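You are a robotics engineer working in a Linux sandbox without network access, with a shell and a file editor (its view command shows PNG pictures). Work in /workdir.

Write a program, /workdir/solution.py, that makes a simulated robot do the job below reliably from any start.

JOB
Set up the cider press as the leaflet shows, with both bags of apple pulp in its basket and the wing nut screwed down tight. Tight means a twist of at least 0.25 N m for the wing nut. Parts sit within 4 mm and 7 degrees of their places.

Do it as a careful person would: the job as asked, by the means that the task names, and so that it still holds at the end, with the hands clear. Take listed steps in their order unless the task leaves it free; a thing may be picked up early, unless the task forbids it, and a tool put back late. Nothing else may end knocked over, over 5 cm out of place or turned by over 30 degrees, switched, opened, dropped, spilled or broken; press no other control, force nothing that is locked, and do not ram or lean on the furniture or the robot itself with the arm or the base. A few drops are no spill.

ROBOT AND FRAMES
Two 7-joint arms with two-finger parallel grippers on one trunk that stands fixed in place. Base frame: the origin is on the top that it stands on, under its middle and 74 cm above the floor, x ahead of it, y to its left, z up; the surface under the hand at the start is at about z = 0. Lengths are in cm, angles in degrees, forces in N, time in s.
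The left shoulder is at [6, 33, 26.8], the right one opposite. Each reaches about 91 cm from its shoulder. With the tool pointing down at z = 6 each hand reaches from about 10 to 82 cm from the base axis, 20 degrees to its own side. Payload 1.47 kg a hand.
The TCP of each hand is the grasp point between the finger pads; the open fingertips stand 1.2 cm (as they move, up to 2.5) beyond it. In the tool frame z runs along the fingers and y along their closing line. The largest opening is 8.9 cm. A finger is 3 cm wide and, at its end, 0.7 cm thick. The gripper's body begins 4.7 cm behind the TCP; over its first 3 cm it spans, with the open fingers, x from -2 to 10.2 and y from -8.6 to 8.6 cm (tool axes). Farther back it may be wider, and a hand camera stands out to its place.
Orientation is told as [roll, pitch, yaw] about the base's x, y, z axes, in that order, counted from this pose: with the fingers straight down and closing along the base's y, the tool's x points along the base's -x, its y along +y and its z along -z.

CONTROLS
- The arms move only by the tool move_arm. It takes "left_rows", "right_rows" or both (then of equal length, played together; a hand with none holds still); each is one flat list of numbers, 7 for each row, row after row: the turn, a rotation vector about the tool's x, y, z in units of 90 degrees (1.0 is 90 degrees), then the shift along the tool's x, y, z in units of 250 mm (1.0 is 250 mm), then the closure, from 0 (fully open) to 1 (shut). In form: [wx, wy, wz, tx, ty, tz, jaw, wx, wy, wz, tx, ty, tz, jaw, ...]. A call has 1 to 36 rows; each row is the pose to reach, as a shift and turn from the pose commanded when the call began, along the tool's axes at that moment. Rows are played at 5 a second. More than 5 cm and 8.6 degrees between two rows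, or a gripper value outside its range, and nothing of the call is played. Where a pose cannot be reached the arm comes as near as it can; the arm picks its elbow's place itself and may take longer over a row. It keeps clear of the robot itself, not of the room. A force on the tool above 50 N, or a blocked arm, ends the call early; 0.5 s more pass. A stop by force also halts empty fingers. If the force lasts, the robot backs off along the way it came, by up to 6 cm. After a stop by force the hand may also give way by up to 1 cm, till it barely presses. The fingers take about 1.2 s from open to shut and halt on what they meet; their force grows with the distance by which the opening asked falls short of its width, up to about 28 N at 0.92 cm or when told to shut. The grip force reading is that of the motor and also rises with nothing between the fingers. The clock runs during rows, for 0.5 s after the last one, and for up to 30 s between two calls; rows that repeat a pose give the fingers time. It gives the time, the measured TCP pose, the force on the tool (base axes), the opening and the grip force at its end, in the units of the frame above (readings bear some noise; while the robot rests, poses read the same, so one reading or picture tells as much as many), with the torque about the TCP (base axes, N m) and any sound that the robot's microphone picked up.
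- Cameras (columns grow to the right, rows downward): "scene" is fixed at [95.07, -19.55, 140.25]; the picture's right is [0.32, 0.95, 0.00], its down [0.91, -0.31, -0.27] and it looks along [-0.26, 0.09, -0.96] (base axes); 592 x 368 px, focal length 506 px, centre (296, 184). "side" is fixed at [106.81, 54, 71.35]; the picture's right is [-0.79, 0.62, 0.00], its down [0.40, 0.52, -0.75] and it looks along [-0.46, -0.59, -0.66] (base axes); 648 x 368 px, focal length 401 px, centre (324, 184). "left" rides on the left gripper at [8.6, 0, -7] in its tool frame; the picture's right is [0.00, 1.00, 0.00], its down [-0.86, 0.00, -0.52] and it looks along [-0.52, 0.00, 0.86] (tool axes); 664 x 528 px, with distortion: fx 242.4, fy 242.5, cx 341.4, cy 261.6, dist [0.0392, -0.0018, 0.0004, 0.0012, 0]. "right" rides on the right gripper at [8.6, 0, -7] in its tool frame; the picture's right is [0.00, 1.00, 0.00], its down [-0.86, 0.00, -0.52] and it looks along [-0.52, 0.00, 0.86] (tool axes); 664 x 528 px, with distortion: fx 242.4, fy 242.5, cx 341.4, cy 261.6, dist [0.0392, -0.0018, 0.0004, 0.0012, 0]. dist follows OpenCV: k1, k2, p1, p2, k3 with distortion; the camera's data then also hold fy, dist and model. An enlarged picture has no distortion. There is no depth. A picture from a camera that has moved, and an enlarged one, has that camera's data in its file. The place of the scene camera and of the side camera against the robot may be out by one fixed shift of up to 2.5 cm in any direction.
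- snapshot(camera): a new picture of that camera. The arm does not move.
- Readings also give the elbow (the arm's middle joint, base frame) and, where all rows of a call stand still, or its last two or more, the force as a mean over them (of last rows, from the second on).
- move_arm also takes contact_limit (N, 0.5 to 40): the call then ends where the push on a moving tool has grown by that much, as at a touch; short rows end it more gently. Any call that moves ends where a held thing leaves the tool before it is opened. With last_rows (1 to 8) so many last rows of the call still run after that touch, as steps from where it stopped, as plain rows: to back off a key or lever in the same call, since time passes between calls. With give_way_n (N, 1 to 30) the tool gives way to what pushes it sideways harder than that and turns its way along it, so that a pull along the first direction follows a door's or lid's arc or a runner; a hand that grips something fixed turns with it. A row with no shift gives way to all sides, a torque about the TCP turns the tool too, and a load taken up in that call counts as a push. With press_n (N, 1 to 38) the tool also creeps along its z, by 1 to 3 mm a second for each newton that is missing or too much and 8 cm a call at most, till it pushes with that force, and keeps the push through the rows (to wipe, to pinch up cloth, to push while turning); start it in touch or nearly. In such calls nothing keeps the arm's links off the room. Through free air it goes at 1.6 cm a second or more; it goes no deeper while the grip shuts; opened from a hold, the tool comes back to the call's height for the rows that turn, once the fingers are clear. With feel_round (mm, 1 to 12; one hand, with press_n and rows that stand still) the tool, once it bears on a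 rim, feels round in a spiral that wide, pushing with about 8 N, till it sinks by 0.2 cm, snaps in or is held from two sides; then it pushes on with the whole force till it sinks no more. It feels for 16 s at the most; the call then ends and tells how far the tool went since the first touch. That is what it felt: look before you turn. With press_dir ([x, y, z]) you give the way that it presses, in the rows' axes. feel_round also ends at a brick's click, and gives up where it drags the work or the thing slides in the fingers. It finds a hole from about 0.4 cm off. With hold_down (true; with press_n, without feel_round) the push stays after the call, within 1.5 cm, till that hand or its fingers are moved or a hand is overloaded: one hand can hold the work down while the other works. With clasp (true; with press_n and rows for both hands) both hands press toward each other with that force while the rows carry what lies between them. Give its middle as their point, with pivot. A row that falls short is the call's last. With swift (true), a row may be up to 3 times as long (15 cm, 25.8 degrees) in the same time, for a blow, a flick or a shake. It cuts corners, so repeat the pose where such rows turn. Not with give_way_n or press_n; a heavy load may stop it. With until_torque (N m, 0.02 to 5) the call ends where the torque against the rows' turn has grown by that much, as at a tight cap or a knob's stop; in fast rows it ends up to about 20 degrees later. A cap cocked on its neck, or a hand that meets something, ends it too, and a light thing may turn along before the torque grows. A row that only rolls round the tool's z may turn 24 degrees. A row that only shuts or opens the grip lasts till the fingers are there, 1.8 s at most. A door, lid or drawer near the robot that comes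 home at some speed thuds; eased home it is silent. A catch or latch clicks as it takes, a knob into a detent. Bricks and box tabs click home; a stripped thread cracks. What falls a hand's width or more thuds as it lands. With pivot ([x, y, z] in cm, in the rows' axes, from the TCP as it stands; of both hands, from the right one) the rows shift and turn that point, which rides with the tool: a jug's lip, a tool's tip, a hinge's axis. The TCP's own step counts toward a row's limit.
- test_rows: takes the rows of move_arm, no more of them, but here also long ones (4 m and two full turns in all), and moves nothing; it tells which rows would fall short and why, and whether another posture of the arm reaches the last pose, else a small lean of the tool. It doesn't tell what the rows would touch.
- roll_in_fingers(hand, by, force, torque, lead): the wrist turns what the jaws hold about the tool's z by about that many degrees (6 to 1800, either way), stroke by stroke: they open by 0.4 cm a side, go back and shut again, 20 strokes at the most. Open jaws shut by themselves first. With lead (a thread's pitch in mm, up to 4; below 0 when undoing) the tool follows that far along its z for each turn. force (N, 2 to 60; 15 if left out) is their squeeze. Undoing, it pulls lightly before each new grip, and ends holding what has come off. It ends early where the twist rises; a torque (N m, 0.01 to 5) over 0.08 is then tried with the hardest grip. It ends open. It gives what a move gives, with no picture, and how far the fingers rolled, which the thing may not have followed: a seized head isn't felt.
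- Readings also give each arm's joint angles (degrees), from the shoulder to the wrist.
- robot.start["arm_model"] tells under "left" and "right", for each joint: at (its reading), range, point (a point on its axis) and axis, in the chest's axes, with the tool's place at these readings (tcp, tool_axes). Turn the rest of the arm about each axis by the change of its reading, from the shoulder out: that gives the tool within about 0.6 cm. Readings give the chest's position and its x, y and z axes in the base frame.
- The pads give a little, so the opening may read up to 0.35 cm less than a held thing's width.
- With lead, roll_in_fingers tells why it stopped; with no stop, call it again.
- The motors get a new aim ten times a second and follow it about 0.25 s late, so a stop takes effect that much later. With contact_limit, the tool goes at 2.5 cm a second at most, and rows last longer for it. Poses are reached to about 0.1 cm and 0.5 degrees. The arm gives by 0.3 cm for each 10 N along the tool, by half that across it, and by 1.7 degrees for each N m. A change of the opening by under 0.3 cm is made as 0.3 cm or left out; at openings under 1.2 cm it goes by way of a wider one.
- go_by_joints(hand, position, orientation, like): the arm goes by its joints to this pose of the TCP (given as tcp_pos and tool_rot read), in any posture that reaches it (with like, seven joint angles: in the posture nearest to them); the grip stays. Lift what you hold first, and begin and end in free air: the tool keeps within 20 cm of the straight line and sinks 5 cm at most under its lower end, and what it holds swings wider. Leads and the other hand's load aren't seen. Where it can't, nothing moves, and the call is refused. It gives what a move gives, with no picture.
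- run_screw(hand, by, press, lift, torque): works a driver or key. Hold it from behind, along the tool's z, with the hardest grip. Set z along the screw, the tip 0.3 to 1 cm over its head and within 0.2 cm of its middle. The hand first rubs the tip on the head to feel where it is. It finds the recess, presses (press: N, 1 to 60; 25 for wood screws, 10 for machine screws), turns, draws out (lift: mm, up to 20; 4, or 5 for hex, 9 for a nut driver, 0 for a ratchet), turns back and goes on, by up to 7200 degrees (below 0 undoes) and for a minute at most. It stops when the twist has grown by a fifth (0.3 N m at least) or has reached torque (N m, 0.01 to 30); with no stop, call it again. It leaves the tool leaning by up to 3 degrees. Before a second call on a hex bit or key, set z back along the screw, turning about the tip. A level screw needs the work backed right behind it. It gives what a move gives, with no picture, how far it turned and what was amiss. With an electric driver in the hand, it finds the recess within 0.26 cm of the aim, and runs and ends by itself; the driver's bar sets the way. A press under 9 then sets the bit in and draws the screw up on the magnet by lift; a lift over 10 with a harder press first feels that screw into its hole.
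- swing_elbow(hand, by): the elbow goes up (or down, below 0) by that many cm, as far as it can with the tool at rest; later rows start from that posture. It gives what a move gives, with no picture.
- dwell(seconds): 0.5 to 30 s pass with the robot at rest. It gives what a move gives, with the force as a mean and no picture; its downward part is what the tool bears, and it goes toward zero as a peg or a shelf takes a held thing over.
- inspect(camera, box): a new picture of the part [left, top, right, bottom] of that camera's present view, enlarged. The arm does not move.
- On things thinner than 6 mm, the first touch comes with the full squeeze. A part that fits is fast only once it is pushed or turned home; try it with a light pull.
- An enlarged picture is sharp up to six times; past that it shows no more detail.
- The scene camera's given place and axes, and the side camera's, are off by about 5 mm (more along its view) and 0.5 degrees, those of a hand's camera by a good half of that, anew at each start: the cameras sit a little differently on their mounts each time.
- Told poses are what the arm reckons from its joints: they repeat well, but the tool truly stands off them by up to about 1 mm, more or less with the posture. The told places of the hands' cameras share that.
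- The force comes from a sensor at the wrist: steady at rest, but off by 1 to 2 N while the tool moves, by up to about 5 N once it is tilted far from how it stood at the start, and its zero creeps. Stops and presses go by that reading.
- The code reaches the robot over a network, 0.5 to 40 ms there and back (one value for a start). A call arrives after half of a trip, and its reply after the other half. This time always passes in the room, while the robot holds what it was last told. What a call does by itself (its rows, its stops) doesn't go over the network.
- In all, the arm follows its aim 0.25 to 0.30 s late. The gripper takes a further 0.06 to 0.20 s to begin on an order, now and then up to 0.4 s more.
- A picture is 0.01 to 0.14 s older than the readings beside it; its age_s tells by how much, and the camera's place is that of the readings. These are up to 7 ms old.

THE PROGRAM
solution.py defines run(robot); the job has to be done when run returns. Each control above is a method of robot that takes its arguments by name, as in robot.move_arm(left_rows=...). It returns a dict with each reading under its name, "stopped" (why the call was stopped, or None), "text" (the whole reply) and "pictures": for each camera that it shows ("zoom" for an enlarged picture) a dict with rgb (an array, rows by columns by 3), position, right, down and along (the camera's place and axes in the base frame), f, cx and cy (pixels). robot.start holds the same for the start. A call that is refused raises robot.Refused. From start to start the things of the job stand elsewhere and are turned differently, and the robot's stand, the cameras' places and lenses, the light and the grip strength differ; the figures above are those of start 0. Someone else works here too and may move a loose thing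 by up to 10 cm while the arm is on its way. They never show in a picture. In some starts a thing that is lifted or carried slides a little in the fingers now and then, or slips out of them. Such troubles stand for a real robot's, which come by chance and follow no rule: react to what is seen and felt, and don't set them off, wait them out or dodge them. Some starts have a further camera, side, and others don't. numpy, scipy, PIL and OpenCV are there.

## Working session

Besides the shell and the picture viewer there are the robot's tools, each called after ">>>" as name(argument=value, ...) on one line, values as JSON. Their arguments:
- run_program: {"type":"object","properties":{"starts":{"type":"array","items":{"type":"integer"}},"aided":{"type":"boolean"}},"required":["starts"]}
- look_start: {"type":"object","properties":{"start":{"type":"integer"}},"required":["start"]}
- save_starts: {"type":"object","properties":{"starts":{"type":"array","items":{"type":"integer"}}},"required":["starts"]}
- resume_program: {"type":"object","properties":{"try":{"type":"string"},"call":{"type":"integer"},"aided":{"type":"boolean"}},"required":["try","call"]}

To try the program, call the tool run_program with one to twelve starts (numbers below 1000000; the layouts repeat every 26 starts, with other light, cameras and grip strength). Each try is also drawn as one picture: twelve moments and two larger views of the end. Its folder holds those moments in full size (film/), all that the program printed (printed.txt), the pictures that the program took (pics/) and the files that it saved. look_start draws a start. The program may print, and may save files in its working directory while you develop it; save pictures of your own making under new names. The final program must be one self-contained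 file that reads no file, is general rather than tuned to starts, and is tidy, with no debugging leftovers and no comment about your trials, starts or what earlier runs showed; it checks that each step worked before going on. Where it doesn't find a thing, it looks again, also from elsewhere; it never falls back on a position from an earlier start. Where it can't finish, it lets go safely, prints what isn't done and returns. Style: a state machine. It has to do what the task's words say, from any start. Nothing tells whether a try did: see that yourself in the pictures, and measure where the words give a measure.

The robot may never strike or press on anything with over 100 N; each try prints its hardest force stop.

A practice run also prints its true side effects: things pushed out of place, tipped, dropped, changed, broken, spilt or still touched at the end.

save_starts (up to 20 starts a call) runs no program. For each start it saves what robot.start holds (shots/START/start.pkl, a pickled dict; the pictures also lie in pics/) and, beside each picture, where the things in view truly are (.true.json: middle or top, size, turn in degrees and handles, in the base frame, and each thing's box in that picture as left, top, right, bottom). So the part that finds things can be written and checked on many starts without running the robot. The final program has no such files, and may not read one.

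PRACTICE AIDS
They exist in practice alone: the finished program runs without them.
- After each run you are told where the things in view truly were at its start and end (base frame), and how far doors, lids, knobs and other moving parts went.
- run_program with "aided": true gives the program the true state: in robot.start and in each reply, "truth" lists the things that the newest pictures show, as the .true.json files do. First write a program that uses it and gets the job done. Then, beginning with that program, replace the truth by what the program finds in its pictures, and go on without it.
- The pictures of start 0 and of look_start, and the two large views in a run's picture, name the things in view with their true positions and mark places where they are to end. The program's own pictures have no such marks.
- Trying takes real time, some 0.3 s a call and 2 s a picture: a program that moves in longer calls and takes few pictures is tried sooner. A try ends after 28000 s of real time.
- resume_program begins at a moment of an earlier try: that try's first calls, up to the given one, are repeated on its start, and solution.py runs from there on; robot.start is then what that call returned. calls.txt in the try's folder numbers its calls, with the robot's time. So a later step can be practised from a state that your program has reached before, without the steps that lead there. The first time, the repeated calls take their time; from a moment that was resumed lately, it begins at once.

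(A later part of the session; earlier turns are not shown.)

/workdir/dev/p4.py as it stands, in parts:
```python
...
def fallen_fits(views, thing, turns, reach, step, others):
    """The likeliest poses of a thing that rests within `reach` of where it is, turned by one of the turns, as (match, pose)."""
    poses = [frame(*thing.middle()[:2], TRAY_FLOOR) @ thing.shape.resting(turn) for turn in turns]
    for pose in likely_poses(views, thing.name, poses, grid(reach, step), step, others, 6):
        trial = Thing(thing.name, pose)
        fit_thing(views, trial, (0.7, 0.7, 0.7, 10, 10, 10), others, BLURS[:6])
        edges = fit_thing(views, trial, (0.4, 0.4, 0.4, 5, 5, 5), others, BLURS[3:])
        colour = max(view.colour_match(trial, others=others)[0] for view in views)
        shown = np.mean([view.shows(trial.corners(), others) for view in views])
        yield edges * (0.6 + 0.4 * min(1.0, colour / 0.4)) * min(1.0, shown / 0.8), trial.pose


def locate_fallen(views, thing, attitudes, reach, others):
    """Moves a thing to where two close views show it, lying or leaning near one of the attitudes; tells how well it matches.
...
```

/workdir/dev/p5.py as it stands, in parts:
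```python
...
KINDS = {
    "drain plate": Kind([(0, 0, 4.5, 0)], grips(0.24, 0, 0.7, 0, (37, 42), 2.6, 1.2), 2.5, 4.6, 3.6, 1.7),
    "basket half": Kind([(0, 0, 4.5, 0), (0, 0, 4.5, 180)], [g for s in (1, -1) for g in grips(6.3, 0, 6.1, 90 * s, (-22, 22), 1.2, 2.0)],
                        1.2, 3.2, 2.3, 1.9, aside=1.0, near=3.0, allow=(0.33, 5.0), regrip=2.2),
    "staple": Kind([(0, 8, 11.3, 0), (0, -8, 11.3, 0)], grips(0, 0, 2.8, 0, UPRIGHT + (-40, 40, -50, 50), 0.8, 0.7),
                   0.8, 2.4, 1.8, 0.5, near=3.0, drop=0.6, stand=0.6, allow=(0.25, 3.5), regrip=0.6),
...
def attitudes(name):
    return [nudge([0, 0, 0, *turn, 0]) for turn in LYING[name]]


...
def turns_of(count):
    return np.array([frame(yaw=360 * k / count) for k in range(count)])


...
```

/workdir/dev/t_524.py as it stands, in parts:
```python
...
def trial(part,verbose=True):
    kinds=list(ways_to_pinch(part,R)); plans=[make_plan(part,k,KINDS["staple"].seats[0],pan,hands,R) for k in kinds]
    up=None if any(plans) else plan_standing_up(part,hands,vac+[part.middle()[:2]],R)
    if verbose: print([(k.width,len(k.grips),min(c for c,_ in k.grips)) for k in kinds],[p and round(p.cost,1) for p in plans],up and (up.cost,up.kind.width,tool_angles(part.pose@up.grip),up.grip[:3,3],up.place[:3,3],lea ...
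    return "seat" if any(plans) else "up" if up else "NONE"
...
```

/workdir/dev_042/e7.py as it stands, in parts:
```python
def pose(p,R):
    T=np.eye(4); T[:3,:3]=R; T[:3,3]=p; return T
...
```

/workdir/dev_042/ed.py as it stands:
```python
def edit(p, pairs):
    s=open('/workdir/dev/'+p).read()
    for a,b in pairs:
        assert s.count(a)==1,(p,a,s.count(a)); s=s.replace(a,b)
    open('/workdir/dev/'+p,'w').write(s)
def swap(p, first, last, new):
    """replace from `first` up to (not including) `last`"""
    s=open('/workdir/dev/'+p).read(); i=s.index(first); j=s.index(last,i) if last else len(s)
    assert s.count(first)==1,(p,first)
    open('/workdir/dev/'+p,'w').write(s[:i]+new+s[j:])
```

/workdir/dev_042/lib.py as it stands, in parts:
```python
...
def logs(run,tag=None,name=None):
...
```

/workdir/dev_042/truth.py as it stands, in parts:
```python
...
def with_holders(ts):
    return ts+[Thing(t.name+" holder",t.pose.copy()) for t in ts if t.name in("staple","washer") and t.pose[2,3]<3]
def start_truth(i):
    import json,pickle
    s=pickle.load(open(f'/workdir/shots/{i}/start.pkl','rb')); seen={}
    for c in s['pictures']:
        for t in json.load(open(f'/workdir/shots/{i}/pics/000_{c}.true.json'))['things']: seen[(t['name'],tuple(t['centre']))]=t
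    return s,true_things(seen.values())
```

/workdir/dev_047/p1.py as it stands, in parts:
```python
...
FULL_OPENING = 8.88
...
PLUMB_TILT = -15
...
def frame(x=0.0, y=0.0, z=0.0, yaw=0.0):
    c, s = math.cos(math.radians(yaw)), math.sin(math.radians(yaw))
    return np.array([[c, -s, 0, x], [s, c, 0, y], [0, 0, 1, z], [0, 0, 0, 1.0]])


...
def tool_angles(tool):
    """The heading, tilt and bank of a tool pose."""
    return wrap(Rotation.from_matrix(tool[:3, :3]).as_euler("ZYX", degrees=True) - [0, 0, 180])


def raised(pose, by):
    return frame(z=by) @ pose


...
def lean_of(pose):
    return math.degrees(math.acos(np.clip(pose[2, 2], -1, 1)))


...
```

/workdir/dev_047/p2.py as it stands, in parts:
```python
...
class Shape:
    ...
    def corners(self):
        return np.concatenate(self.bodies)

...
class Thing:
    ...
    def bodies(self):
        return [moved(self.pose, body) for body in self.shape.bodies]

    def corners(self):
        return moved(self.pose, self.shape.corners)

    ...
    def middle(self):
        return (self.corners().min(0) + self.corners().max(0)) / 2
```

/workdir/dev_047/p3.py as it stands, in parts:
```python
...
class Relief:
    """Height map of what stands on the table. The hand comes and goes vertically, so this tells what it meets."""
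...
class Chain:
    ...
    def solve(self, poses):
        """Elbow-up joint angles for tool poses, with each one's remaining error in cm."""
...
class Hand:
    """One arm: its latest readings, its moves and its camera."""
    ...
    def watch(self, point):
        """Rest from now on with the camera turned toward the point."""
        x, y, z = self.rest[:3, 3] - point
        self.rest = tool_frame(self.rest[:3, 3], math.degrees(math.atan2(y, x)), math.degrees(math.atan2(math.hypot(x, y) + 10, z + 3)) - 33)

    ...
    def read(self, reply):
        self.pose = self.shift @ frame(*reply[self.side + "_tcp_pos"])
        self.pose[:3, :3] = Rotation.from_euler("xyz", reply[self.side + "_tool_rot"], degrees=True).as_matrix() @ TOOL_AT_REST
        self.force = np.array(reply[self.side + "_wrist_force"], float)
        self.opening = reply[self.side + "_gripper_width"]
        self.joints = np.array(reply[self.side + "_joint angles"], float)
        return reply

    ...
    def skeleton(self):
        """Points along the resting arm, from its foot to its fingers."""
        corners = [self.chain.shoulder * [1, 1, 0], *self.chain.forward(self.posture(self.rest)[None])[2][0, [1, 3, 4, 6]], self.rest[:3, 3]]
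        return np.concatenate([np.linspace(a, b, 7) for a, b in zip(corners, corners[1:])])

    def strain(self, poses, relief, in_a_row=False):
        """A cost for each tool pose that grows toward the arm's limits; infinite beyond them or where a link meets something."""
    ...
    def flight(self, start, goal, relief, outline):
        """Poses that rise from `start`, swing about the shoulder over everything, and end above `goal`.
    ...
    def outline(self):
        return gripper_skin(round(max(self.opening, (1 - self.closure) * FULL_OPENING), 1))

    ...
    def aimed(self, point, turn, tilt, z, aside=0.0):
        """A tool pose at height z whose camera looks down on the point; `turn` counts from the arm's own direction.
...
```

>>> run_program(starts=[546,548,550,553,556], aided=true)

```text
start 546: the program crashed; ended at 529 s after 294 calls; force stops 0; side effects: none; picture: runs/049_start546/film.png
truly, at the start (base frame, cm): press pan middle [53.6, -3.4, 11.1], turned 91.0 degrees; drain plate middle [43.9, -22.6, 1.6], turned 85.0 degrees; basket half middle [41.7, -38.2, 5.4], turned 85.0 degrees; lock staple middle [62.5, -43.7, 2.7], turned 85.0 degrees; apple pulp bag middle [44.6, 17.0, 3.9], turned 90.0 degrees; half-moon plate middle [44.1, 33.0, 1.8], turned 90.0 degrees; press block middle [59.7, -26.9, 1.7], turned 85.0 degrees; basket half middle [52.2, -39.0, 5.4], turned 85.0 degrees; lock staple middle [63.1, -36.7, 2.7], turned 85.0 degrees; apple pulp bag middle [54.1, 17.0, 3.9], turned 90.0 degrees; half-moon plate middle [57.2, 31.8, 1.8], turned -79.0 degrees; press block middle [60.1, -20.9, 1.7], turned 85.0 degrees; thrust plate middle [63.8, 14.4, 1.4], turned 8.0 degrees; brass washer middle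 [64.8, 24.5, 1.4], turned 90.0 degrees; wing nut middle [64.5, 34.5, 2.0], turned 90.0 degrees; press leaflet middle [19.5, 3.8, 13.3], turned 92.0 degrees
truly, at the end (base frame, cm): press pan middle [53.6, -3.4, 11.1], turned 91.0 degrees; drain plate middle [53.2, -3.4, 5.7], turned 84.0 degrees; basket half middle [49.6, -3.5, 9.5], turned 91.0 degrees; lock staple middle [53.0, 4.6, 13.4], turned 91.0 degrees; apple pulp bag middle [44.6, 17.0, 3.9], turned 90.0 degrees; half-moon plate middle [44.1, 33.0, 1.8], turned 90.0 degrees; press block middle [59.6, -26.9, 1.7], turned 85.0 degrees; basket half middle [56.6, -3.3, 9.5], turned -89.0 degrees; lock staple middle [53.3, -11.3, 13.4], turned 94.0 degrees; apple pulp bag middle [54.1, 17.0, 3.9], turned 90.0 degrees; half-moon plate middle [57.2, 31.8, 1.8], turned -79.0 degrees; press block middle [60.1, -20.9, 1.7], turned 85.0 degrees; thrust plate middle [63.8, 14.4, 1.4], turned 8.0 degrees; brass washer middle [64.8, 24.5, 1.4], turned 90.0 degrees; wing nut middle [64.5, 34.5, 2.0], turned 90.0 degrees
Setback in 'grasp': the right arm was stopped: stopped in row 4 (right hand): the held thing left the tool; the commanded pose is now the measured one.
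Setback in 'grasp': the staple has slipped out.
Setback in 'approach': the right arm finds no way.
Setback in 'approach': the right arm finds no way.
Setback in 'approach': the right arm finds no way.
fixture: staples are in

start 548: the program crashed; ended at 488 s after 286 calls; force stops 0; side effects: none; picture: runs/049_start548/film.png
truly, at the start (base frame, cm): press pan middle [52.5, 12.3, 11.1], turned 91.0 degrees; drain plate middle [46.6, -6.7, 1.6], turned 173.0 degrees; basket half middle [45.4, -23.3, 5.4], turned 92.0 degrees; lock staple middle [66.7, -26.4, 2.7], turned 92.0 degrees; apple pulp bag middle [45.0, 31.6, 3.9], turned 92.0 degrees; half-moon plate middle [44.1, 47.6, 1.8], turned 92.0 degrees; press block middle [61.9, -10.0, 1.7], turned 92.0 degrees; basket half middle [55.9, -22.9, 5.4], turned 92.0 degrees; lock staple middle [66.5, -19.4, 2.7], turned 92.0 degrees; apple pulp bag middle [54.5, 31.9, 3.9], turned 92.0 degrees; half-moon plate middle [53.1, 47.8, 1.8], turned 92.0 degrees; press block middle [61.7, -4.0, 1.7], turned 92.0 degrees; thrust plate middle [65.3, 30.7, 1.4], turned 92.0 degrees; brass washer middle [65.1, 39.7, 1.4], turned 92.0 degrees; wing nut middle [64.5, 49.7, 2.0], turned 92.0 degrees; press leaflet middle [19.8, 2.0, 13.3], turned 80.0 degrees
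truly, at the end (base frame, cm): press pan middle [52.5, 12.3, 11.1], turned 91.0 degrees; drain plate middle [52.0, 12.4, 5.7], turned 175.0 degrees; basket half middle [48.6, 12.4, 9.5], turned 91.0 degrees; lock staple middle [52.2, 4.5, 13.4], turned 91.0 degrees; apple pulp bag middle [45.0, 31.6, 3.9], turned 92.0 degrees; half-moon plate middle [44.1, 47.6, 1.8], turned 92.0 degrees; press block middle [61.9, -10.0, 1.7], turned 92.0 degrees; basket half middle [55.5, 12.5, 9.5], turned -89.0 degrees; lock staple middle [51.9, 20.4, 13.4], turned 92.0 degrees; apple pulp bag middle [54.5, 31.9, 3.9], turned 92.0 degrees; half-moon plate middle [53.1, 47.8, 1.8], turned 92.0 degrees; press block middle [61.7, -4.0, 1.7], turned 92.0 degrees; thrust plate middle [65.3, 30.7, 1.4], turned 92.0 degrees; brass washer middle [65.1, 39.7, 1.4], turned 92.0 degrees; wing nut middle [64.5, 49.7, 2.0], turned 92.0 degrees
Setback in 'grasp': the fingers met something above the basket half.
Setback in 'grasp': the staple has slipped out.
fixture: staples are in

start 550: the program crashed; ended at 487 s after 273 calls; force stops 0; side effects: none; picture: runs/049_start550/film.png
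truly, at the start (base frame, cm): press pan middle [54.4, 17.0, 11.1], turned 90.0 degrees; drain plate middle [40.4, -4.4, 1.6], turned 94.0 degrees; basket half middle [40.6, -20.1, 5.4], turned 94.0 degrees; lock staple middle [62.1, -22.3, 2.7], turned 94.0 degrees; apple pulp bag middle [44.6, 34.4, 3.9], turned 126.0 degrees; half-moon plate middle [44.1, 53.0, 1.8], turned 90.0 degrees; press block middle [56.6, -6.2, 1.7], turned 94.0 degrees; basket half middle [51.1, -19.3, 5.4], turned 94.0 degrees; lock staple middle [61.5, -15.3, 2.7], turned 94.0 degrees; apple pulp bag middle [54.1, 37.0, 3.9], turned 90.0 degrees; half-moon plate middle [51.7, 50.0, 1.8], turned -86.0 degrees; press block middle [56.1, -0.2, 1.7], turned 94.0 degrees; thrust plate middle [64.8, 35.5, 1.4], turned 90.0 degrees; brass washer middle [64.8, 44.5, 1.4], turned 90.0 degrees; wing nut middle [64.5, 54.5, 2.0], turned 90.0 degrees; press leaflet middle [18.2, 5.4, 13.3], turned 85.0 degrees
truly, at the end (base frame, cm): press pan middle [54.4, 17.0, 11.1], turned 90.0 degrees; drain plate middle [53.9, 17.1, 5.7], turned 157.0 degrees; basket half middle [50.5, 17.1, 9.5], turned 90.0 degrees; lock staple middle [54.1, 25.0, 13.4], turned -89.0 degrees; apple pulp bag middle [44.6, 34.4, 3.9], turned 126.0 degrees; half-moon plate middle [44.1, 53.0, 1.8], turned 90.0 degrees; press block middle [56.6, -6.2, 1.7], turned 94.0 degrees; basket half middle [57.4, 17.1, 9.5], turned -91.0 degrees; lock staple middle [53.8, 9.1, 13.4], turned 90.0 degrees; apple pulp bag middle [54.1, 37.0, 3.9], turned 90.0 degrees; half-moon plate middle [51.7, 50.0, 1.8], turned -86.0 degrees; press block middle [56.1, -0.2, 1.7], turned 94.0 degrees; thrust plate middle [64.8, 35.5, 1.4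], turned 90.0 degrees; brass washer middle [64.8, 44.5, 1.4], turned 90.0 degrees; wing nut middle [64.5, 54.5, 2.0], turned 90.0 degrees
Setback in 'grasp': the right arm was stopped: stopped in row 4 (right hand): the held thing left the tool; the commanded pose is now the measured one.
Setback in 'grasp': the staple has slipped out.
fixture: staples are in

start 553: the program crashed; ended at 416 s after 255 calls; force stops 0; side effects: none; picture: runs/049_start553/film.png
truly, at the start (base frame, cm): press pan middle [51.9, 3.0, 11.1], turned 90.0 degrees; drain plate middle [47.0, -20.8, 1.6], turned 92.0 degrees; basket half middle [46.4, -36.5, 5.4], turned 92.0 degrees; lock staple middle [67.7, -39.7, 2.7], turned 92.0 degrees; apple pulp bag middle [44.6, 22.0, 3.9], turned 90.0 degrees; half-moon plate middle [44.1, 38.0, 1.8], turned 90.0 degrees; press block middle [63.1, -23.4, 1.7], turned 92.0 degrees; basket half middle [56.9, -36.2, 5.4], turned 92.0 degrees; lock staple middle [67.5, -32.7, 2.7], turned 92.0 degrees; apple pulp bag middle [54.1, 22.0, 3.9], turned 90.0 degrees; half-moon plate middle [53.1, 38.0, 1.8], turned 90.0 degrees; press block middle [62.9, -17.4, 1.7], turned 92.0 degrees; thrust plate middle [64.8, 20.5, 1.4], turned 90.0 degrees; brass washer middle [64.8, 29.5, 1.4], turned 90.0 degrees; wing nut middle [64.5, 39.5, 2.0], turned 90.0 degrees; yellow t-shirt middle [39.0, -60.2, 2.2], its own corners (two of the hem, then the upper outer ends) [[36.6, -55.2, 0.3], [39.6, -60.6, 0.2], [32.8, -63.4, 0.1], [50.5, -55.8, 0.2]], the middle of its top edge [42.5, -64.7, 0.2], 22% lying open
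truly, at the end (base frame, cm): press pan middle [51.9, 3.0, 11.1], turned 90.0 degrees; drain plate middle [51.4, 3.0, 5.7], turned 98.0 degrees; basket half middle [47.9, 3.0, 9.5], turned 90.0 degrees; lock staple middle [51.4, -5.1, 13.4], turned 90.0 degrees; apple pulp bag middle [44.6, 22.0, 3.9], turned 90.0 degrees; half-moon plate middle [44.1, 38.0, 1.8], turned 90.0 degrees; press block middle [63.1, -23.4, 1.7], turned 92.0 degrees; basket half middle [54.9, 2.9, 9.5], turned -89.0 degrees; lock staple middle [51.3, 11.0, 13.4], turned 90.0 degrees; apple pulp bag middle [54.1, 22.0, 3.9], turned 90.0 degrees; half-moon plate middle [53.1, 38.0, 1.8], turned 90.0 degrees; press block middle [62.9, -17.4, 1.7], turned 92.0 degrees; thrust plate middle [64.8, 20.5, 1.4], turned 90.0 degrees; brass washer middle [64.8, 29.5, 1.4], turned 90.0 degrees; wing nut middle [64.5, 39.5, 2.0], turned 90.0 degrees
Setback in 'grasp': the staple has slipped out.
Setback in 'grasp': the staple has slipped out.
fixture: staples are in

start 556: the program crashed; ended at 186 s after 103 calls; force stops 0; side effects: none; picture: runs/049_start556/film.png
truly, at the start (base frame, cm): press pan middle [54.5, 1.7, 11.1], turned 92.0 degrees; drain plate middle [40.7, -19.7, 1.6], turned 93.0 degrees; basket half middle [40.7, -35.4, 5.4], turned 93.0 degrees; lock staple middle [62.0, -38.0, 2.7], turned 93.0 degrees; apple pulp bag middle [44.6, 22.0, 3.9], turned 90.0 degrees; half-moon plate middle [44.1, 38.0, 1.8], turned 90.0 degrees; press block middle [56.9, -21.7, 1.7], turned 93.0 degrees; basket half middle [51.1, -34.8, 5.4], turned 93.0 degrees; lock staple middle [61.6, -31.0, 2.7], turned 93.0 degrees; apple pulp bag middle [54.1, 22.0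, 3.9], turned 90.0 degrees; half-moon plate middle [53.1, 38.0, 1.8], turned 90.0 degrees; press block middle [56.5, -15.7, 1.7], turned 93.0 degrees; thrust plate middle [64.8, 20.5, 1.4], turned 90.0 degrees; brass washer middle [64.8, 29.5, 1.4], turned 90.0 degrees; wing nut middle [64.5, 39.5, 2.0], turned 90.0 degrees; press leaflet middle [19.9, 5.7, 13.3], turned 87.0 degrees
truly, at the end (base frame, cm): press pan middle [54.5, 1.7, 11.1], turned 92.0 degrees; drain plate middle [40.9, -19.7, 1.6], turned 98.0 degrees; basket half middle [40.7, -35.4, 5.4], turned 93.0 degrees; lock staple middle [62.0, -38.0, 2.7], turned 93.0 degrees; apple pulp bag middle [44.6, 22.0, 3.9], turned 90.0 degrees; half-moon plate middle [44.1, 38.0, 1.8], turned 90.0 degrees; press block middle [56.9, -21.7, 1.7], turned 93.0 degrees; basket half middle [51.1, -34.8, 5.4], turned 93.0 degrees; lock staple middle [61.6, -31.0, 2.7], turned 93.0 degrees; apple pulp bag middle [54.1, 22.0, 3.9], turned 90.0 degrees; half-moon plate middle [53.1, 38.0, 1.8], turned 90.0 degrees; press block middle [56.5, -15.7, 1.7], turned 93.0 degrees; thrust plate middle [64.8, 20.5, 1.4], turned 90.0 degrees; brass washer middle [64.8, 29.5, 1.4], turned 90.0 degrees; wing nut middle [64.5, 39.5, 2.0], turned 90.0 degrees
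Setback in 'carry': the right arm was stopped: stopped in row 6 (right hand): the held thing left the tool; the commanded pose is now the measured one.
There is no drain plate that can be taken to its place.
Not done: 1 x drain plate not in place; 2 x basket half not in place; 2 x staple not in place; 2 x bag not in place; 2 x half-moon plate not in place; 2 x block not in place; 1 x thrust plate not in place; 1 x washer not in place; 1 x wing nut not in place; wing nut not tight.
fixture: gave up
```

```bash
cd /workdir; tail -32 runs/049_start556/dbg.txt | cut -c1-190; for s in 546 548 550 553; do echo == $s; awk '/PLAN staple/{f=1} f' runs/049_start$s/dbg.txt | grep -E "examine|PLAN|SETBACK|SABOT|set_down|width" | cut -c1-200; done
```

```text
    sight   wing nut        m 0.84 | moved -0.48 -0.18  0.03 y -0.1 t 0.4 | err -0.02 -0.09  0.03 y  0.5 tilt 0/0
    sight   half-moon plate m 0.74 | moved -0.40  0.45  0.01 y -0.2 t 1.2 | err -0.10  0.06  0.01 y  0.5 tilt 0/1
    sight   half-moon plate m 0.86 | moved -0.44  0.35  0.07 y -0.9 t 0.7 | err -0.04  0.05  0.07 y -0.1 tilt 0/1
    sight   washer with hol m 0.85 | moved  0.14 -0.48  0.02 y  0.0 t 0.0 | err  0.14 -0.12  0.02 y  0.0 tilt 0/0
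    sight   bag             m 0.84 | moved -0.17  0.12  0.02 y -0.1 t 0.2 | err -0.03 -0.01  0.02 y  0.2 tilt 0/0
    sight   bag             m 0.83 | moved -0.14  0.05  0.05 y  0.1 t 1.0 | err  0.11 -0.02  0.05 y  0.3 tilt 0/1
    sight   thrust plate    m 0.84 | moved  0.01 -0.30 -0.03 y  0.0 t 0.2 | err -0.04 -0.09 -0.03 y  0.0 tilt 0/0
    sight   block           m 0.92 | moved -0.08  0.24 -0.09 y -1.2 t 0.4 | err  0.20 -0.11 -0.09 y -0.2 tilt 0/0
    sight   drain plate     m 0.77 | moved  0.10  0.64 -0.19 y  0.0 t 0.7 | err  0.08 -0.14 -0.19 y  0.0 tilt 0/1
    sight   block           m 0.90 | moved -0.12  0.30 -0.12 y -0.9 t 1.2 | err  0.16 -0.12 -0.12 y  0.1 tilt 0/1
    sight   staple with hol m 0.81 | moved -0.36  0.44 -0.00 y -1.2 t 0.0 | err  0.13 -0.07 -0.00 y  0.1 tilt 0/0
    sight   basket half     m 0.72 | moved  0.13 -0.55  0.31 y -1.9 t 0.3 | err -0.05  0.05  0.31 y -0.2 tilt 0/0
    sight   basket half     m 0.71 | moved -0.06 -0.71  0.13 y -1.9 t 0.4 | err  0.02 -0.00  0.13 y -0.4 tilt 0/0
    sight   staple with hol m 0.86 | moved -0.42  0.54 -0.00 y -1.6 t 0.0 | err  0.13 -0.07 -0.00 y -0.1 tilt 0/0
[117 s, call 75, cpu 55] choose
   PLAN drain plate right cost 2.8 at [ 40.84 -19.61   0.21] take [120.01  37.     0.  ] put [166.65  37.     0.  ] (0, 0, 4.5, 0) w 2.5 side 1.0
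[117 s, call 75, cpu 56] approach
    sight   drain plate     m 0.65 | moved -0.11 -0.07  0.13 y  0.0 t 0.2 | err  0.01 -0.03 -0.06 y  0.0 tilt 0/0
[128 s, call 78, cpu 56] grasp
    sight   drain plate     m 0.67 | moved -0.01  0.01  0.07 y  0.0 t 0.2 | err  0.02 -0.02  0.01 y  0.0 tilt 0/0
      width 2.39
      weight drain plate 1.2
[138 s, call 85, cpu 56] carry
      ! move_arm stopped in row 6 (right hand): the held thing left the tool; the commanded pose is now the
      SETBACK carry the right arm was stopped: stopped in row 6 (right hand): the held thing left the tool; the commanded pose is now the measured one
[139 s, call 86, cpu 56] recover
    sight   drain plate     m 0.65 | moved -1.82 -1.69 -0.32 y  0.0 t 2.9 | err  0.31 -0.32 -0.32 y  0.0 tilt 0/3
    examine drain plate     m 0.84 | moved -0.12 -0.30  0.31 y  0.0 t173.8 | err  0.03 -0.19  0.00 y  0.0  tilt 0/174
    press   pan             m 0.83 | moved  0.06 -0.06  0.00 y  0.2 t 0.0 | err  0.13 -0.05  0.00 y -0.1 tilt 0/0
[181 s, call 102, cpu 73] choose
[181 s, call 102, cpu 75] withdraw
[186 s, call 103, cpu 75] report
== 546
   PLAN staple right cost 3.3 at [ 62.95 -36.73   0.6 ] take [-4.63  0.    0.  ] put [1.45 0.   0.  ] (0, 8, 11.3, 0) w 0.8 side 1.0
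      width 0.8
   SABOTAGE -16 2.9 0.9
      SETBACK grasp the staple has slipped out
    examine staple          m 0.58 | moved  0.09 -6.52  3.06 y  0.1 t135.7 | err  0.06  1.56  3.53 y  0.6  tilt 137/136
   PLAN staple right cost 18.9 at [ 62.4  -43.68   0.6 ] take [ -4.33 -40.     0.  ] put [  1. -40.   0.] (0, 8, 11.3, 0) w 0.8 side -1.0
      SETBACK approach the right arm finds no way
   PLAN staple right cost 18.9 at [ 62.35 -43.83   0.6 ] take [ -4.84 -40.     0.  ] put [  0.99 -40.     0.  ] (0, 8, 11.3, 0) w 0.8 side -1.0
      SETBACK approach the right arm finds no way
   PLAN staple right cost 18.9 at [ 62.36 -43.85   0.6 ] take [ -4.52 -40.     0.  ] put [  0.79 -40.     0.  ] (0, 8, 11.3, 0) w 0.8 side -1.0
      SETBACK approach the right arm finds no way
   PLAN staple right cost 16.1 at [ 62.28 -43.79   0.59] take [ -4.56 -10.     0.  ] put [  0.74 -10.     0.  ] (0, 8, 11.3, 0) w 0.8 side -1.0
      width 0.8
   PLAN staple right cost 12.7 at [ 62.5  -43.15   3.63] take [85.64  5.74  0.5 ] put [120. -60.   0.] (array([ 52.69, -41.5 ,   0.63]), 70.0) w 3.5 side 1.0
      width 3.59
[441 s, call 248, cpu 139] set_down
    examine staple          m 0.81 | moved  0.12 -0.58  0.48 y -0.9 t87.4 | err -1.63 -1.26  2.18 y-48.9 tilt 90/87
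   PLAN staple right cost 5.4 at [ 52.29 -41.06   0.88] take [-63.75 -37.33   4.69] put [-88.67  50.     0.  ] (0, -8, 11.3, 0) w 3.5 side 1.0
      width 3.59
== 548
   PLAN staple right cost 3.4 at [ 66.76 -26.36   0.6 ] take [1.93 0.   0.  ] put [1.18 0.   0.  ] (0, -8, 11.3, 0) w 0.8 side 1.0
      width 0.81
   SABOTAGE 5 1.4 0.5
      SETBACK grasp the staple has slipped out
    examine staple          m 0.86 | moved  0.05 -7.95  0.77 y  0.2 t94.2 | err -0.06  2.10  2.15 y  0.4 tilt 103/94
   PLAN staple right cost 5.3 at [ 66.49 -19.32   0.6 ] take [  1.91 -20.     0.  ] put [  1.26 -20.     0.  ] (0, 8, 11.3, 0) w 0.8 side 1.0
      width 0.81
   PLAN staple right cost 7.9 at [ 67.03 -34.3    1.35] take [-89.32 -34.14   2.98] put [-88.74  60.     0.  ] (0, -8, 11.3, 0) w 3.5 side 1.0
      width 3.59
== 550
   PLAN staple right cost 3.3 at [ 62.11 -22.26   0.59] take [4.79 0.   0.  ] put [-0.23  0.    0.  ] (0, -8, 11.3, 0) w 0.8 side 1.0
      width 0.79
      SETBACK grasp the right arm was stopped: stopped in row 4 (right hand): the held thing left the tool; the commanded pose is now the measured one
   PLAN staple right cost 3.3 at [ 62.03 -22.27   0.61] take [5.3 0.  0. ] put [-0.38  0.    0.  ] (0, -8, 11.3, 0) w 0.8 side 1.0
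      width 0.79
   SABOTAGE -15 0.3 0.8
      SETBACK grasp the staple has slipped out
    examine staple          m 0.77 | moved -0.01  0.89  0.44 y  1.0 t91.5 | err -2.15 -0.42  2.35 y-78.4 tilt 90/91
   PLAN staple right cost 3.4 at [ 61.55 -15.35   0.6 ] take [4.58 0.   0.  ] put [-0.38  0.    0.  ] (0, -8, 11.3, 0) w 0.8 side 1.0
      width 0.79
   PLAN staple right cost 9.3 at [ 62.05 -21.39   1.05] take [-85.15 -11.46  -1.01] put [-30.49  -1.31   4.98] (array([ 53.3 , -20.16,   0.74]), 81.35083489471242) w 3.5 side 1.0
      width 3.6
[403 s, call 231, cpu 94] set_down
    examine staple          m 0.80 | moved -0.08 -0.09  0.23 y  0.3 t85.8 | err -1.20 -1.67  1.93 y-35.1 tilt 90/86
   PLAN staple left cost 6.5 at [ 53.27 -20.05   0.63] take [-30.13 -55.77   0.08] put [89.64 30.    0.  ] (0, 8, 11.3, 0) w 3.5 side 1.0
      width 3.6
== 553
   PLAN staple right cost 3.5 at [ 67.48 -32.71   0.6 ] take [1.53 0.   0.  ] put [0.31 0.   0.  ] (0, 8, 11.3, 0) w 0.8 side 1.0
      width 0.8
   SABOTAGE 14 2.2 -0.4
      SETBACK grasp the staple has slipped out
   PLAN staple right cost 3.5 at [ 67.37 -32.74   0.58] take [0.82 0.   0.  ] put [0.41 0.   0.  ] (0, 8, 11.3, 0) w 0.8 side 1.0
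      width 0.8
   PLAN staple right cost 3.5 at [ 67.72 -39.68   0.6 ] take [1.82 0.   0.  ] put [0.38 0.   0.  ] (0, -8, 11.3, 0) w 0.8 side 1.0
      width 0.8
   SABOTAGE 17 2.3 -0.5
      SETBACK grasp the staple has slipped out
   PLAN staple right cost 3.5 at [ 67.58 -39.69   0.6 ] take [2.03 0.   0.  ] put [0.4 0.  0. ] (0, -8, 11.3, 0) w 0.8 side 1.0
      width 0.8
```

```bash
cd /workdir && cat > dev/t_up.py <<'E'
exec(open('/workdir/dev/lib.py').read())
import multiprocessing as mp
cases=[]
for run in ("049_start556","049_start546","049_start548","049_start550","040_start105","040_start107","041_start130","041_start133","041_start134","047_start76"):
    L=logs(run,("examine",)); seen=set()
    for e in L:
        t=e["true"]
        if t is not None and np.linalg.norm((t.middle()-Thing(t.name,e["before"]).middle())[:2])<8 and (t.name,t.tilt) not in seen:
            seen.add((t.name,t.tilt)); cases.append((run,t.name,e["views"],e["before"],e["others"],t.tilt,t.middle()))
L=logs("047_start76",("sight",))
for name in KINDS:
    es=[e for e in L if e["name"]==name and e["true"] is not None]
    if len(es)>2:
        b=es[-2]; a=[e for e in es if np.linalg.norm(e["true"].middle()-b["true"].middle())<.3][0]; t=b["true"]
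        cases.append(("pair",name,[a["view"],b["view"]],frame(1,-1)@t.pose,[o for o in b["others"] if o.name!="pan" and np.linalg.norm(o.middle()-t.middle())>2],t.tilt,t.middle()))
def one(i):
    run,name,V,before,oth,tilt,mid=cases[i]; t=Thing(name,before); t0=time.time(); rec=[]
    global fallen_fits; f0=fallen_fits
    def spy(*a):
        for r in f0(*a): rec.append(r); yield r
    fallen_fits=spy; m=locate_fallen(V,t,[np.eye(4)]+attitudes(name),7.0 if run!="pair" else 3.0,oth); fallen_fits=f0
    w=max([r for r in rec if abs(lean_of(r[1])-tilt)>25],key=lambda r:r[0],default=None)
    return "%-13s %-15s m %.2f lean %3.0f true %3.0f low %.1f"%(run,name,m,lean_of(t.pose),tilt,t.corners()[:,2].min()),(t.middle()-mid).round(1),w and "| wrong %.2f lean %.0f low %.1f"%(w[0],lean_of(w[1]),Thing(name,w[1]).corners()[:,2].min()),"%.0fs"%(time.time()-t0)
if __name__=="__main__":
    cv2.setNumThreads(1)
    with mp.Pool(2) as p:
        for o in p.imap(one,range(len(cases)),1): print(*o,flush=True)
E
python - <<'E'
exec(open('/workdir/dev/ed.py').read())
edit('p4.py',[('''        yield edges * (0.6 + 0.4 * min(1.0, colour / 0.4)) * min(1.0, shown / 0.8), trial.pose
''','''        sunk = max(0.0, -0.2 - trial.corners()[:, 2].min())
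        yield edges * (0.6 + 0.4 * min(1.0, colour / 0.4)) * min(1.0, shown / 0.8) * math.exp(-(sunk / 0.5) ** 2), trial.pose
''')])
E
OMP_NUM_THREADS=1 OPENBLAS_NUM_THREADS=1 timeout 575 python dev/t_up.py
```

```text
049_start556  drain plate     m 0.76 lean   0 true   0 low 0.3 [ 0.1  0.  -0.1] | wrong 0.00 lean 172 low -2.1 16s
049_start546  staple          m 0.63 lean 143 true 137 low 0.4 [-0.   0.1  0. ] | wrong 0.60 lean 28 low 0.7 32s
049_start546  staple          m 0.82 lean  86 true  90 low 0.5 [-0.3  0.   0.2] | wrong 0.65 lean 120 low 0.1 9s
049_start548  staple          m 0.86 lean  94 true 103 low 0.7 [-0.  -0.  -0.1] | wrong 0.69 lean 137 low 0.4 11s
049_start550  staple          m 0.78 lean  83 true  90 low 0.2 [-0.1 -0.   0.1] | wrong 0.59 lean 134 low 0.2 11s
040_start105  half-moon plate m 0.87 lean 178 true 180 low -0.1 [ 1.9  1.9 -0.1] | wrong 0.55 lean 2 low 1.4 29s
040_start107  staple          m 0.35 lean  13 true   0 low -0.2 [-14.2   3.6  -0.7] | wrong 0.33 lean 169 low 0.2 28s
040_start107  staple          m 0.68 lean 180 true 180 low 0.3 [-0.  -0.1 -0.1] | wrong 0.40 lean 13 low -0.4 8s
041_start130  staple          m 0.78 lean 146 true 143 low 0.3 [-0.2  0.1 -0.1] | wrong 0.50 lean 100 low 0.3 9s
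041_start130  staple          m 0.50 lean  19 true   0 low 0.4 [-0.   0.5 -0. ] | wrong 0.41 lean 178 low 0.4 31s
041_start133  staple          m 0.86 lean  86 true  90 low 0.5 [-0.   0.1  0.2] | wrong 0.75 lean 119 low 0.3 10s
041_start134  basket half     m 0.57 lean 180 true 180 low 0.1 [-2.4  0.2  0.2] | wrong 0.54 lean 0 low 0.1 192s
041_start134  basket half     m 0.70 lean  90 true  90 low 0.7 [-1.6 -2.6  1.1] | wrong 0.22 lean 142 low -0.3 64s
041_start134  basket half     m 0.58 lean   5 true   5 low 0.4 [ 0.2 -0.2  0.1] | wrong 0.54 lean 175 low 0.4 202s
041_start134  staple          m 0.46 lean  17 true   0 low 0.4 [ 7.4 -5.3  0. ] | wrong 0.44 lean 92 low -0.1 30s
041_start134  staple          m 0.79 lean  89 true  90 low -0.1 [-0.1  0.1 -0. ] | wrong 0.50 lean 138 low -0.3 14s
pair          drain plate     m 0.72 lean   0 true   0 low 0.4 [-0.1  0.  -0. ] | wrong 0.45 lean 166 low -0.2 9s
pair          basket half     m 0.72 lean   0 true   0 low 0.5 [-0.1 -0.   0.1] | wrong 0.69 lean 180 low 0.5 49s
pair          bag             m 0.82 lean   0 true   0 low 0.3 [-0.  -0.  -0.1] | wrong 0.37 lean 111 low 1.1 10s
pair          half-moon plate m 0.78 lean   1 true   0 low 0.3 [-0.1  0.   0. ] | wrong 0.42 lean 141 low -0.2 17s
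pair          block           m 0.92 lean   1 true   0 low 0.1 [-0.1 -0.  -0.2] | wrong 0.65 lean 62 low 0.3 5s
pair          thrust plate    m 0.78 lean   1 true   0 low 0.2 [-0.  -0.  -0.2] | wrong 0.01 lean 176 low -1.2 8s
pair          wing nut        m 0.73 lean   0 true   0 low 0.4 [ 0. -0.  0.] | wrong 0.71 lean 179 low 0.3 11s
```

```bash
cd /workdir && sed -n 232,372p dev/p3.py
```

```text
        return "rose to the torque" in (reply["stopped"] or "")

    def back_off(self, goal):
        """Draw back to a pose from something that the fingers may still touch."""
        for _ in range(3):
            if not self.play([between(self.pose, goal, share) for share in (0.1, 0.25, 0.5, 0.8, 1)]):
                return
        raise Trouble(f"the {self.side} hand does not come free")

    def posture(self, pose):
        """Joint angles with the elbow above the arm, and the shoulder not turned outward, where its housing sweeps the middle."""
        joints = self.chain.solve(pose[None])[0][0]
        return joints + max(0.0, -joints[0]) * np.array([1, 0, -1, 0, 0, 0, 0])

    def unfold(self, goal):
        """Go to a pose by the joints, which also tidies the arm's posture."""
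        orientation = Rotation.from_matrix(goal[:3, :3] @ TOOL_AT_REST).as_euler("xyz", degrees=True)
        self.read(self.robot.go_by_joints(hand=self.side, position=goal[:3, 3].tolist(), orientation=orientation.tolist(),
                                          like=self.posture(goal).tolist()))

    def tidy(self, leeway):
        """Go back to that posture if the shoulder has strayed from it by more degrees than `leeway`, and there is room."""
        if abs(self.joints[0] - self.posture(self.pose)[0]) > leeway:
            with suppress(self.robot.Refused):
                self.unfold(self.pose)

    def skeleton(self):
        """Points along the resting arm, from its foot to its fingers."""
        corners = [self.chain.shoulder * [1, 1, 0], *self.chain.forward(self.posture(self.rest)[None])[2][0, [1, 3, 4, 6]], self.rest[:3, 3]]
        return np.concatenate([np.linspace(a, b, 7) for a, b in zip(corners, corners[1:])])

    def strain(self, poses, relief, in_a_row=False):
        """A cost for each tool pose that grows toward the arm's limits; infinite beyond them or where a link meets something."""
        joints, error = self.chain.solve(poses)
        room = np.minimum(joints - self.chain.range[:, 0], self.chain.range[:, 1] - joints).min(1)
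        if in_a_row:
            room[1:] *= np.abs(np.diff(joints, axis=0)).max(1) < 40
        points = self.chain.forward(joints)[2]
        links = np.concatenate([points[:, [a]] + np.linspace(first, 1, 12)[:, None] * (points[:, [b]] - points[:, [a]])
                                for a, b, first in ((1, 3, 0.45), (3, 4, 0), (4, 6, 0))], 1)
        headroom = relief.headroom(links, 4.0)
        links = np.concatenate([links[:, 1::2], moved(poses, np.array([[0, 0, -16], [0, 0, -8], [0, 0, 0]]))], 1)
        gap = np.linalg.norm(links[:, :, None] - self.neighbour, axis=3).min((1, 2))
        cost = sum(np.clip(wanted - given, 0, None) * price
                   for wanted, given, price in ((22, room, 1 / 8), (60, joints[:, 3], 1 / 12), (8, headroom, 2), (21, gap, 1)))
        return np.where((error > 0.1) | (room < 4) | (headroom < 4.5) | (gap < 16.5) | (poses[:, 2, 2] > -0.35), np.inf, cost)

    def flight(self, start, goal, relief, outline):
        """Poses that rise from `start`, swing about the shoulder over everything, and end above `goal`.

        `outline` holds the points of the gripper and its load. Gives None where the arm cannot follow.
        """
        shoulder = self.chain.shoulder
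        ends = []
        for pose in (start, goal):
            out, bearing = pose[:3, 3] - shoulder, self.bearing(pose[:3, 3])
            roll = -self.chain.sense * self.chain.solve(pose[None])[0][0, 6]
            heading, tilt, bank = tool_angles(pose)
            ends.append([math.hypot(*out[:2]), bearing, roll + wrap(heading - bearing - roll), tilt, bank, pose[2, 3]])
        a, b = np.array(ends)
        span = np.linalg.norm(goal[:2, 3] - start[:2, 3])
        ways = []
        for floor, tuck in itertools.product((TALLEST_PART * (span > 3), 0), (0, 10, 20)):
            count = 2 + int(max((span + 2 * tuck) / 1.5, np.abs(b - a)[2:5].max() / 7))
            steps = np.linspace(a, b, count)
            steps[:, 0] -= np.clip(steps[:, 0] - 34, 0, tuck) * np.sin(np.linspace(0, math.pi, count))
            poses = np.array([tool_frame([*shoulder[:2] + arc(radius, bearing, bearing, 1)[0], z], bearing + roll, tilt, bank)
                              for radius, bearing, roll, tilt, bank, z in steps])
            points = moved(poses, outline)
            headroom = np.minimum(relief.headroom(points, 3.0), points[..., 2].min(1) - floor)
            least = poses[:, 2, 3] + np.maximum(0, 2.0 - headroom)
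            poses[:, 2, 3] = np.minimum(np.maximum.accumulate(least), np.maximum.accumulate(least[::-1])[::-1])
            poses[:, 2, 3] = [max(z - 1.2 * abs(k - n) for n, z in enumerate(poses[:, 2, 3])) for k in range(count)]
            strain = self.strain(poses, relief, in_a_row=True)
            ways.append((strain.max() + tuck / 20 - floor / 5, list(poses)))
            if strain.max() < strain[[0, -1]].max() + 1 < np.inf:
                break
        strain, way = min(ways, key=lambda way: way[0])
        return way if np.isfinite(strain) else None

    def outline(self):
        return gripper_skin(round(max(self.opening, (1 - self.closure) * FULL_OPENING), 1))

    def fly(self, goal, relief, load=None):
        """Go over everything to a pose; `load` holds the points of what is carried, in the tool frame."""
        way = self.flight(self.pose, goal, relief, self.outline() if load is None else np.r_[self.outline(), load])
        if way is None:
            raise OutOfReach(f"the {self.side} arm finds no way")
        if load is None and abs(self.joints[0] - self.posture(self.pose)[0]) > 14:
            self.follow(way[:1])
            self.tidy(0)
        self.follow(way + [goal], 4.5 if load is None else 3.0)

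    def park(self, relief):
        if apart(self.pose, self.rest)[0] < 1:
            return
        if self.flight(self.pose, self.rest, relief, self.outline()):
            self.fly(self.rest, relief)
        else:
            self.play([raised(self.pose, by) for by in np.arange(0, max(1, 38 - self.pose[2, 3]), 2)])
            self.unfold(self.rest)

    def aimed(self, point, turn, tilt, z, aside=0.0):
        """A tool pose at height z whose camera looks down on the point; `turn` counts from the arm's own direction.

        At PLUMB_TILT the camera stands straight above the point.
        """
        heading = self.bearing(point) + turn
        pose = tool_frame([0, 0, z], heading, tilt)
        pose[:2, 3] = (frame(*point, heading) @ frame(0.35 * (tilt - PLUMB_TILT), aside) - pose @ self.mount)[:2, 3]
        return pose

    def easiest(self, poses, costs, relief):
        """The cheapest of the poses that the arm can get to."""
        costs = costs + self.strain(poses, relief)
        for k in np.argsort(costs)[:12]:
            if np.isfinite(costs[k]) and self.flight(self.pose, poses[k], relief, self.outline()):
                return poses[k]
        raise OutOfReach(f"the {self.side} arm cannot get over the place")

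    def viewpoint(self, point, relief, tilt=0, z=30):
        """An easy tool pose from which the camera looks down on the point, if possible with that tilt and height."""
        poses = np.array([self.aimed(point, turn, lean, height) for turn in range(-120, 121, 30)
                          for lean in (0, PLUMB_TILT, -30) for height in (z, z - 6)])
        costs = [apart(pose, self.pose)[1] / 180 + abs(tool_angles(pose)[1] - tilt) / 10 + (z - pose[2, 3]) / 8 for pose in poses]
        return self.easiest(poses, np.where(relief.headroom(moved(poses, self.outline()), 2.0) > 3, costs, np.inf), relief)

    def slopes(self, points):
        local = moved(inverse(self.pose @ self.mount), points)
        return local[:, :2] / np.maximum(local[:, 2:], 1.0)

    def overlooks(self, points):
        """Whether the camera sees the points from well above, and not behind the fingers."""
        across, down = self.slopes(points).T
        steep = unit(points - (self.pose @ self.mount)[:3, 3])[:, 2] < -0.8
        return bool(np.all(steep & (np.abs(across) < 0.9) & (down > -0.9) & (down < 0.15)))

    def screen(self):
        return self.pose, planes_of(gripper_bodies(self.opening)[:-2])

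    def view(self, picture):
```

```bash
cd /workdir && cat > dev/t_way.py <<'E'
exec(open('/workdir/dev/lib.py').read())
import types
s,ts=start_truth(0); ts=with_holders(ts); robot=types.SimpleNamespace(start=s); hands=[Hand(robot,"left"),Hand(robot,"right")]
pan=[t for t in ts if t.name=="pan"][0]
for h in hands: h.watch(pan.pose[:3,3]+[0,0,18]); h.pose=h.rest
hands[0].neighbour=hands[1].skeleton(); hands[1].neighbour=hands[0].skeleton()
for n in ("basket half","drain plate"):
    for t,seat in zip([t for t in ts if t.name==n],KINDS[n].seats): t.pose=pan.pose@frame(*seat)
print([t.name for t in ts]); R=Relief([b for t in ts for b in t.bodies()]); h=hands[1]; h.closure=1-2.4/FULL_OPENING; h.opening=2.4
part=min([t for t in ts if t.name=="staple"],key=lambda t:t.pose[1,3])
for c,g in KINDS["staple"].grips:
    P=min((part.pose@t@g for t in turns_of(2)),key=lambda P:abs(tool_angles(P)[0])); G=raised(P,7)
    starts=[h.rest]+[h.aimed(pan.pose[:3,3],turn,PLUMB_TILT,37) for turn in (-90,-60,-30,0,30,60,90)]
    print(tool_angles(P).round(0),[round(float(h.strain(raised(P,z)[None],R)[0]),1) for z in (0,7,12,18,25)],[int(h.flight(S,G,R,h.outline()) is not None) for S in starts],h.chain.solve(G[None])[0][0].round(0))
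print(tool_angles(h.rest),h.rest[:3,3],h.chain.range.T,[round(float(h.strain(S[None],R)[0]),1) for S in starts])
E
python dev/t_way.py
```

```text
['pan', 'drain plate', 'basket half', 'staple', 'bag', 'half-moon plate', 'block', 'basket half', 'staple', 'bag', 'half-moon plate', 'block', 'thrust plate', 'washer', 'wing nut', 'leaflet', 'staple holder', 'staple holder', 'washer holder']
[-5.  0.  0.] [0.0, 0.0, 0.0, 0.0, 0.0] [1, 1, 1, 1, 1, 1, 1, 1] [-11.  26.   0.  99.  -0.  55.  -6.]
[ -5. -10.   0.] [0.0, 0.0, 0.0, 0.0, 0.0] [1, 1, 1, 1, 1, 1, 1, 1] [-11.  19.   0. 112.   2.  39.  -7.]
[-5. 10.  0.] [0.0, 0.0, 0.0, 0.0, 0.4] [1, 1, 1, 1, 1, 1, 1, 1] [-10.  34.   0.  84.  -1.  72.  -5.]
[ -5. -20.   0.] [0.0, 0.0, 0.0, 0.0, 0.0] [1, 1, 1, 1, 1, 1, 1, 1] [-11.  15.   0. 123.   5.  23. -11.]
[-5. 20.  0.] [0.0, 0.0, 0.1, 1.3, inf] [1, 1, 1, 1, 1, 1, 1, 1] [-10.  45.   0.  65.  -2.  90.  -5.]
[ -5. -30.   0.] [0.0, 0.0, 0.0, 0.0, 0.0] [1, 1, 1, 1, 1, 1, 1, 1] [ -9.  13.   0. 131.  19.   7. -23.]
[-5. 30.  0.] [1.8, inf, inf, inf, inf] [0, 0, 0, 0, 0, 0, 0, 0] [-10.  69.   0.  23.  -3. 117.  -5.]
[ -5. -40.   0.] [0.0, 0.0, 0.0, 0.0, 0.0] [1, 0, 0, 1, 1, 1, 1, 1] [-22.  16.   0. 133. -55. -13.  41.]
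[-5. 40.  0.] [inf, inf, inf, inf, inf] [0, 0, 0, 0, 0, 0, 0, 0] [ -9.  82.   0.  22.  -4. 131.  -6.]
[ -5. -50.   0.] [0.0, 0.0, 0.0, 0.0, 0.0] [1, 0, 0, 0, 0, 0, 0, 0] [-17.  18.   0. 142. -18. -31.   8.]
[-5. 50.  0.] [inf, inf, inf, inf, inf] [0, 0, 0, 0, 0, 0, 0, 0] [ -9.  80.   0.  22.  -5. 134.  -6.]
[-111.38   20.24    0.  ] [ 39.66 -37.72  50.  ] [[-175. -116. -175.   -3. -175.  -95. -175.]
 [ 175.  118.  175.  181.  175.  178.  175.]] [0.0, 0.0, 0.0, 0.0, 0.0, 0.0, 0.0, 0.0]
```

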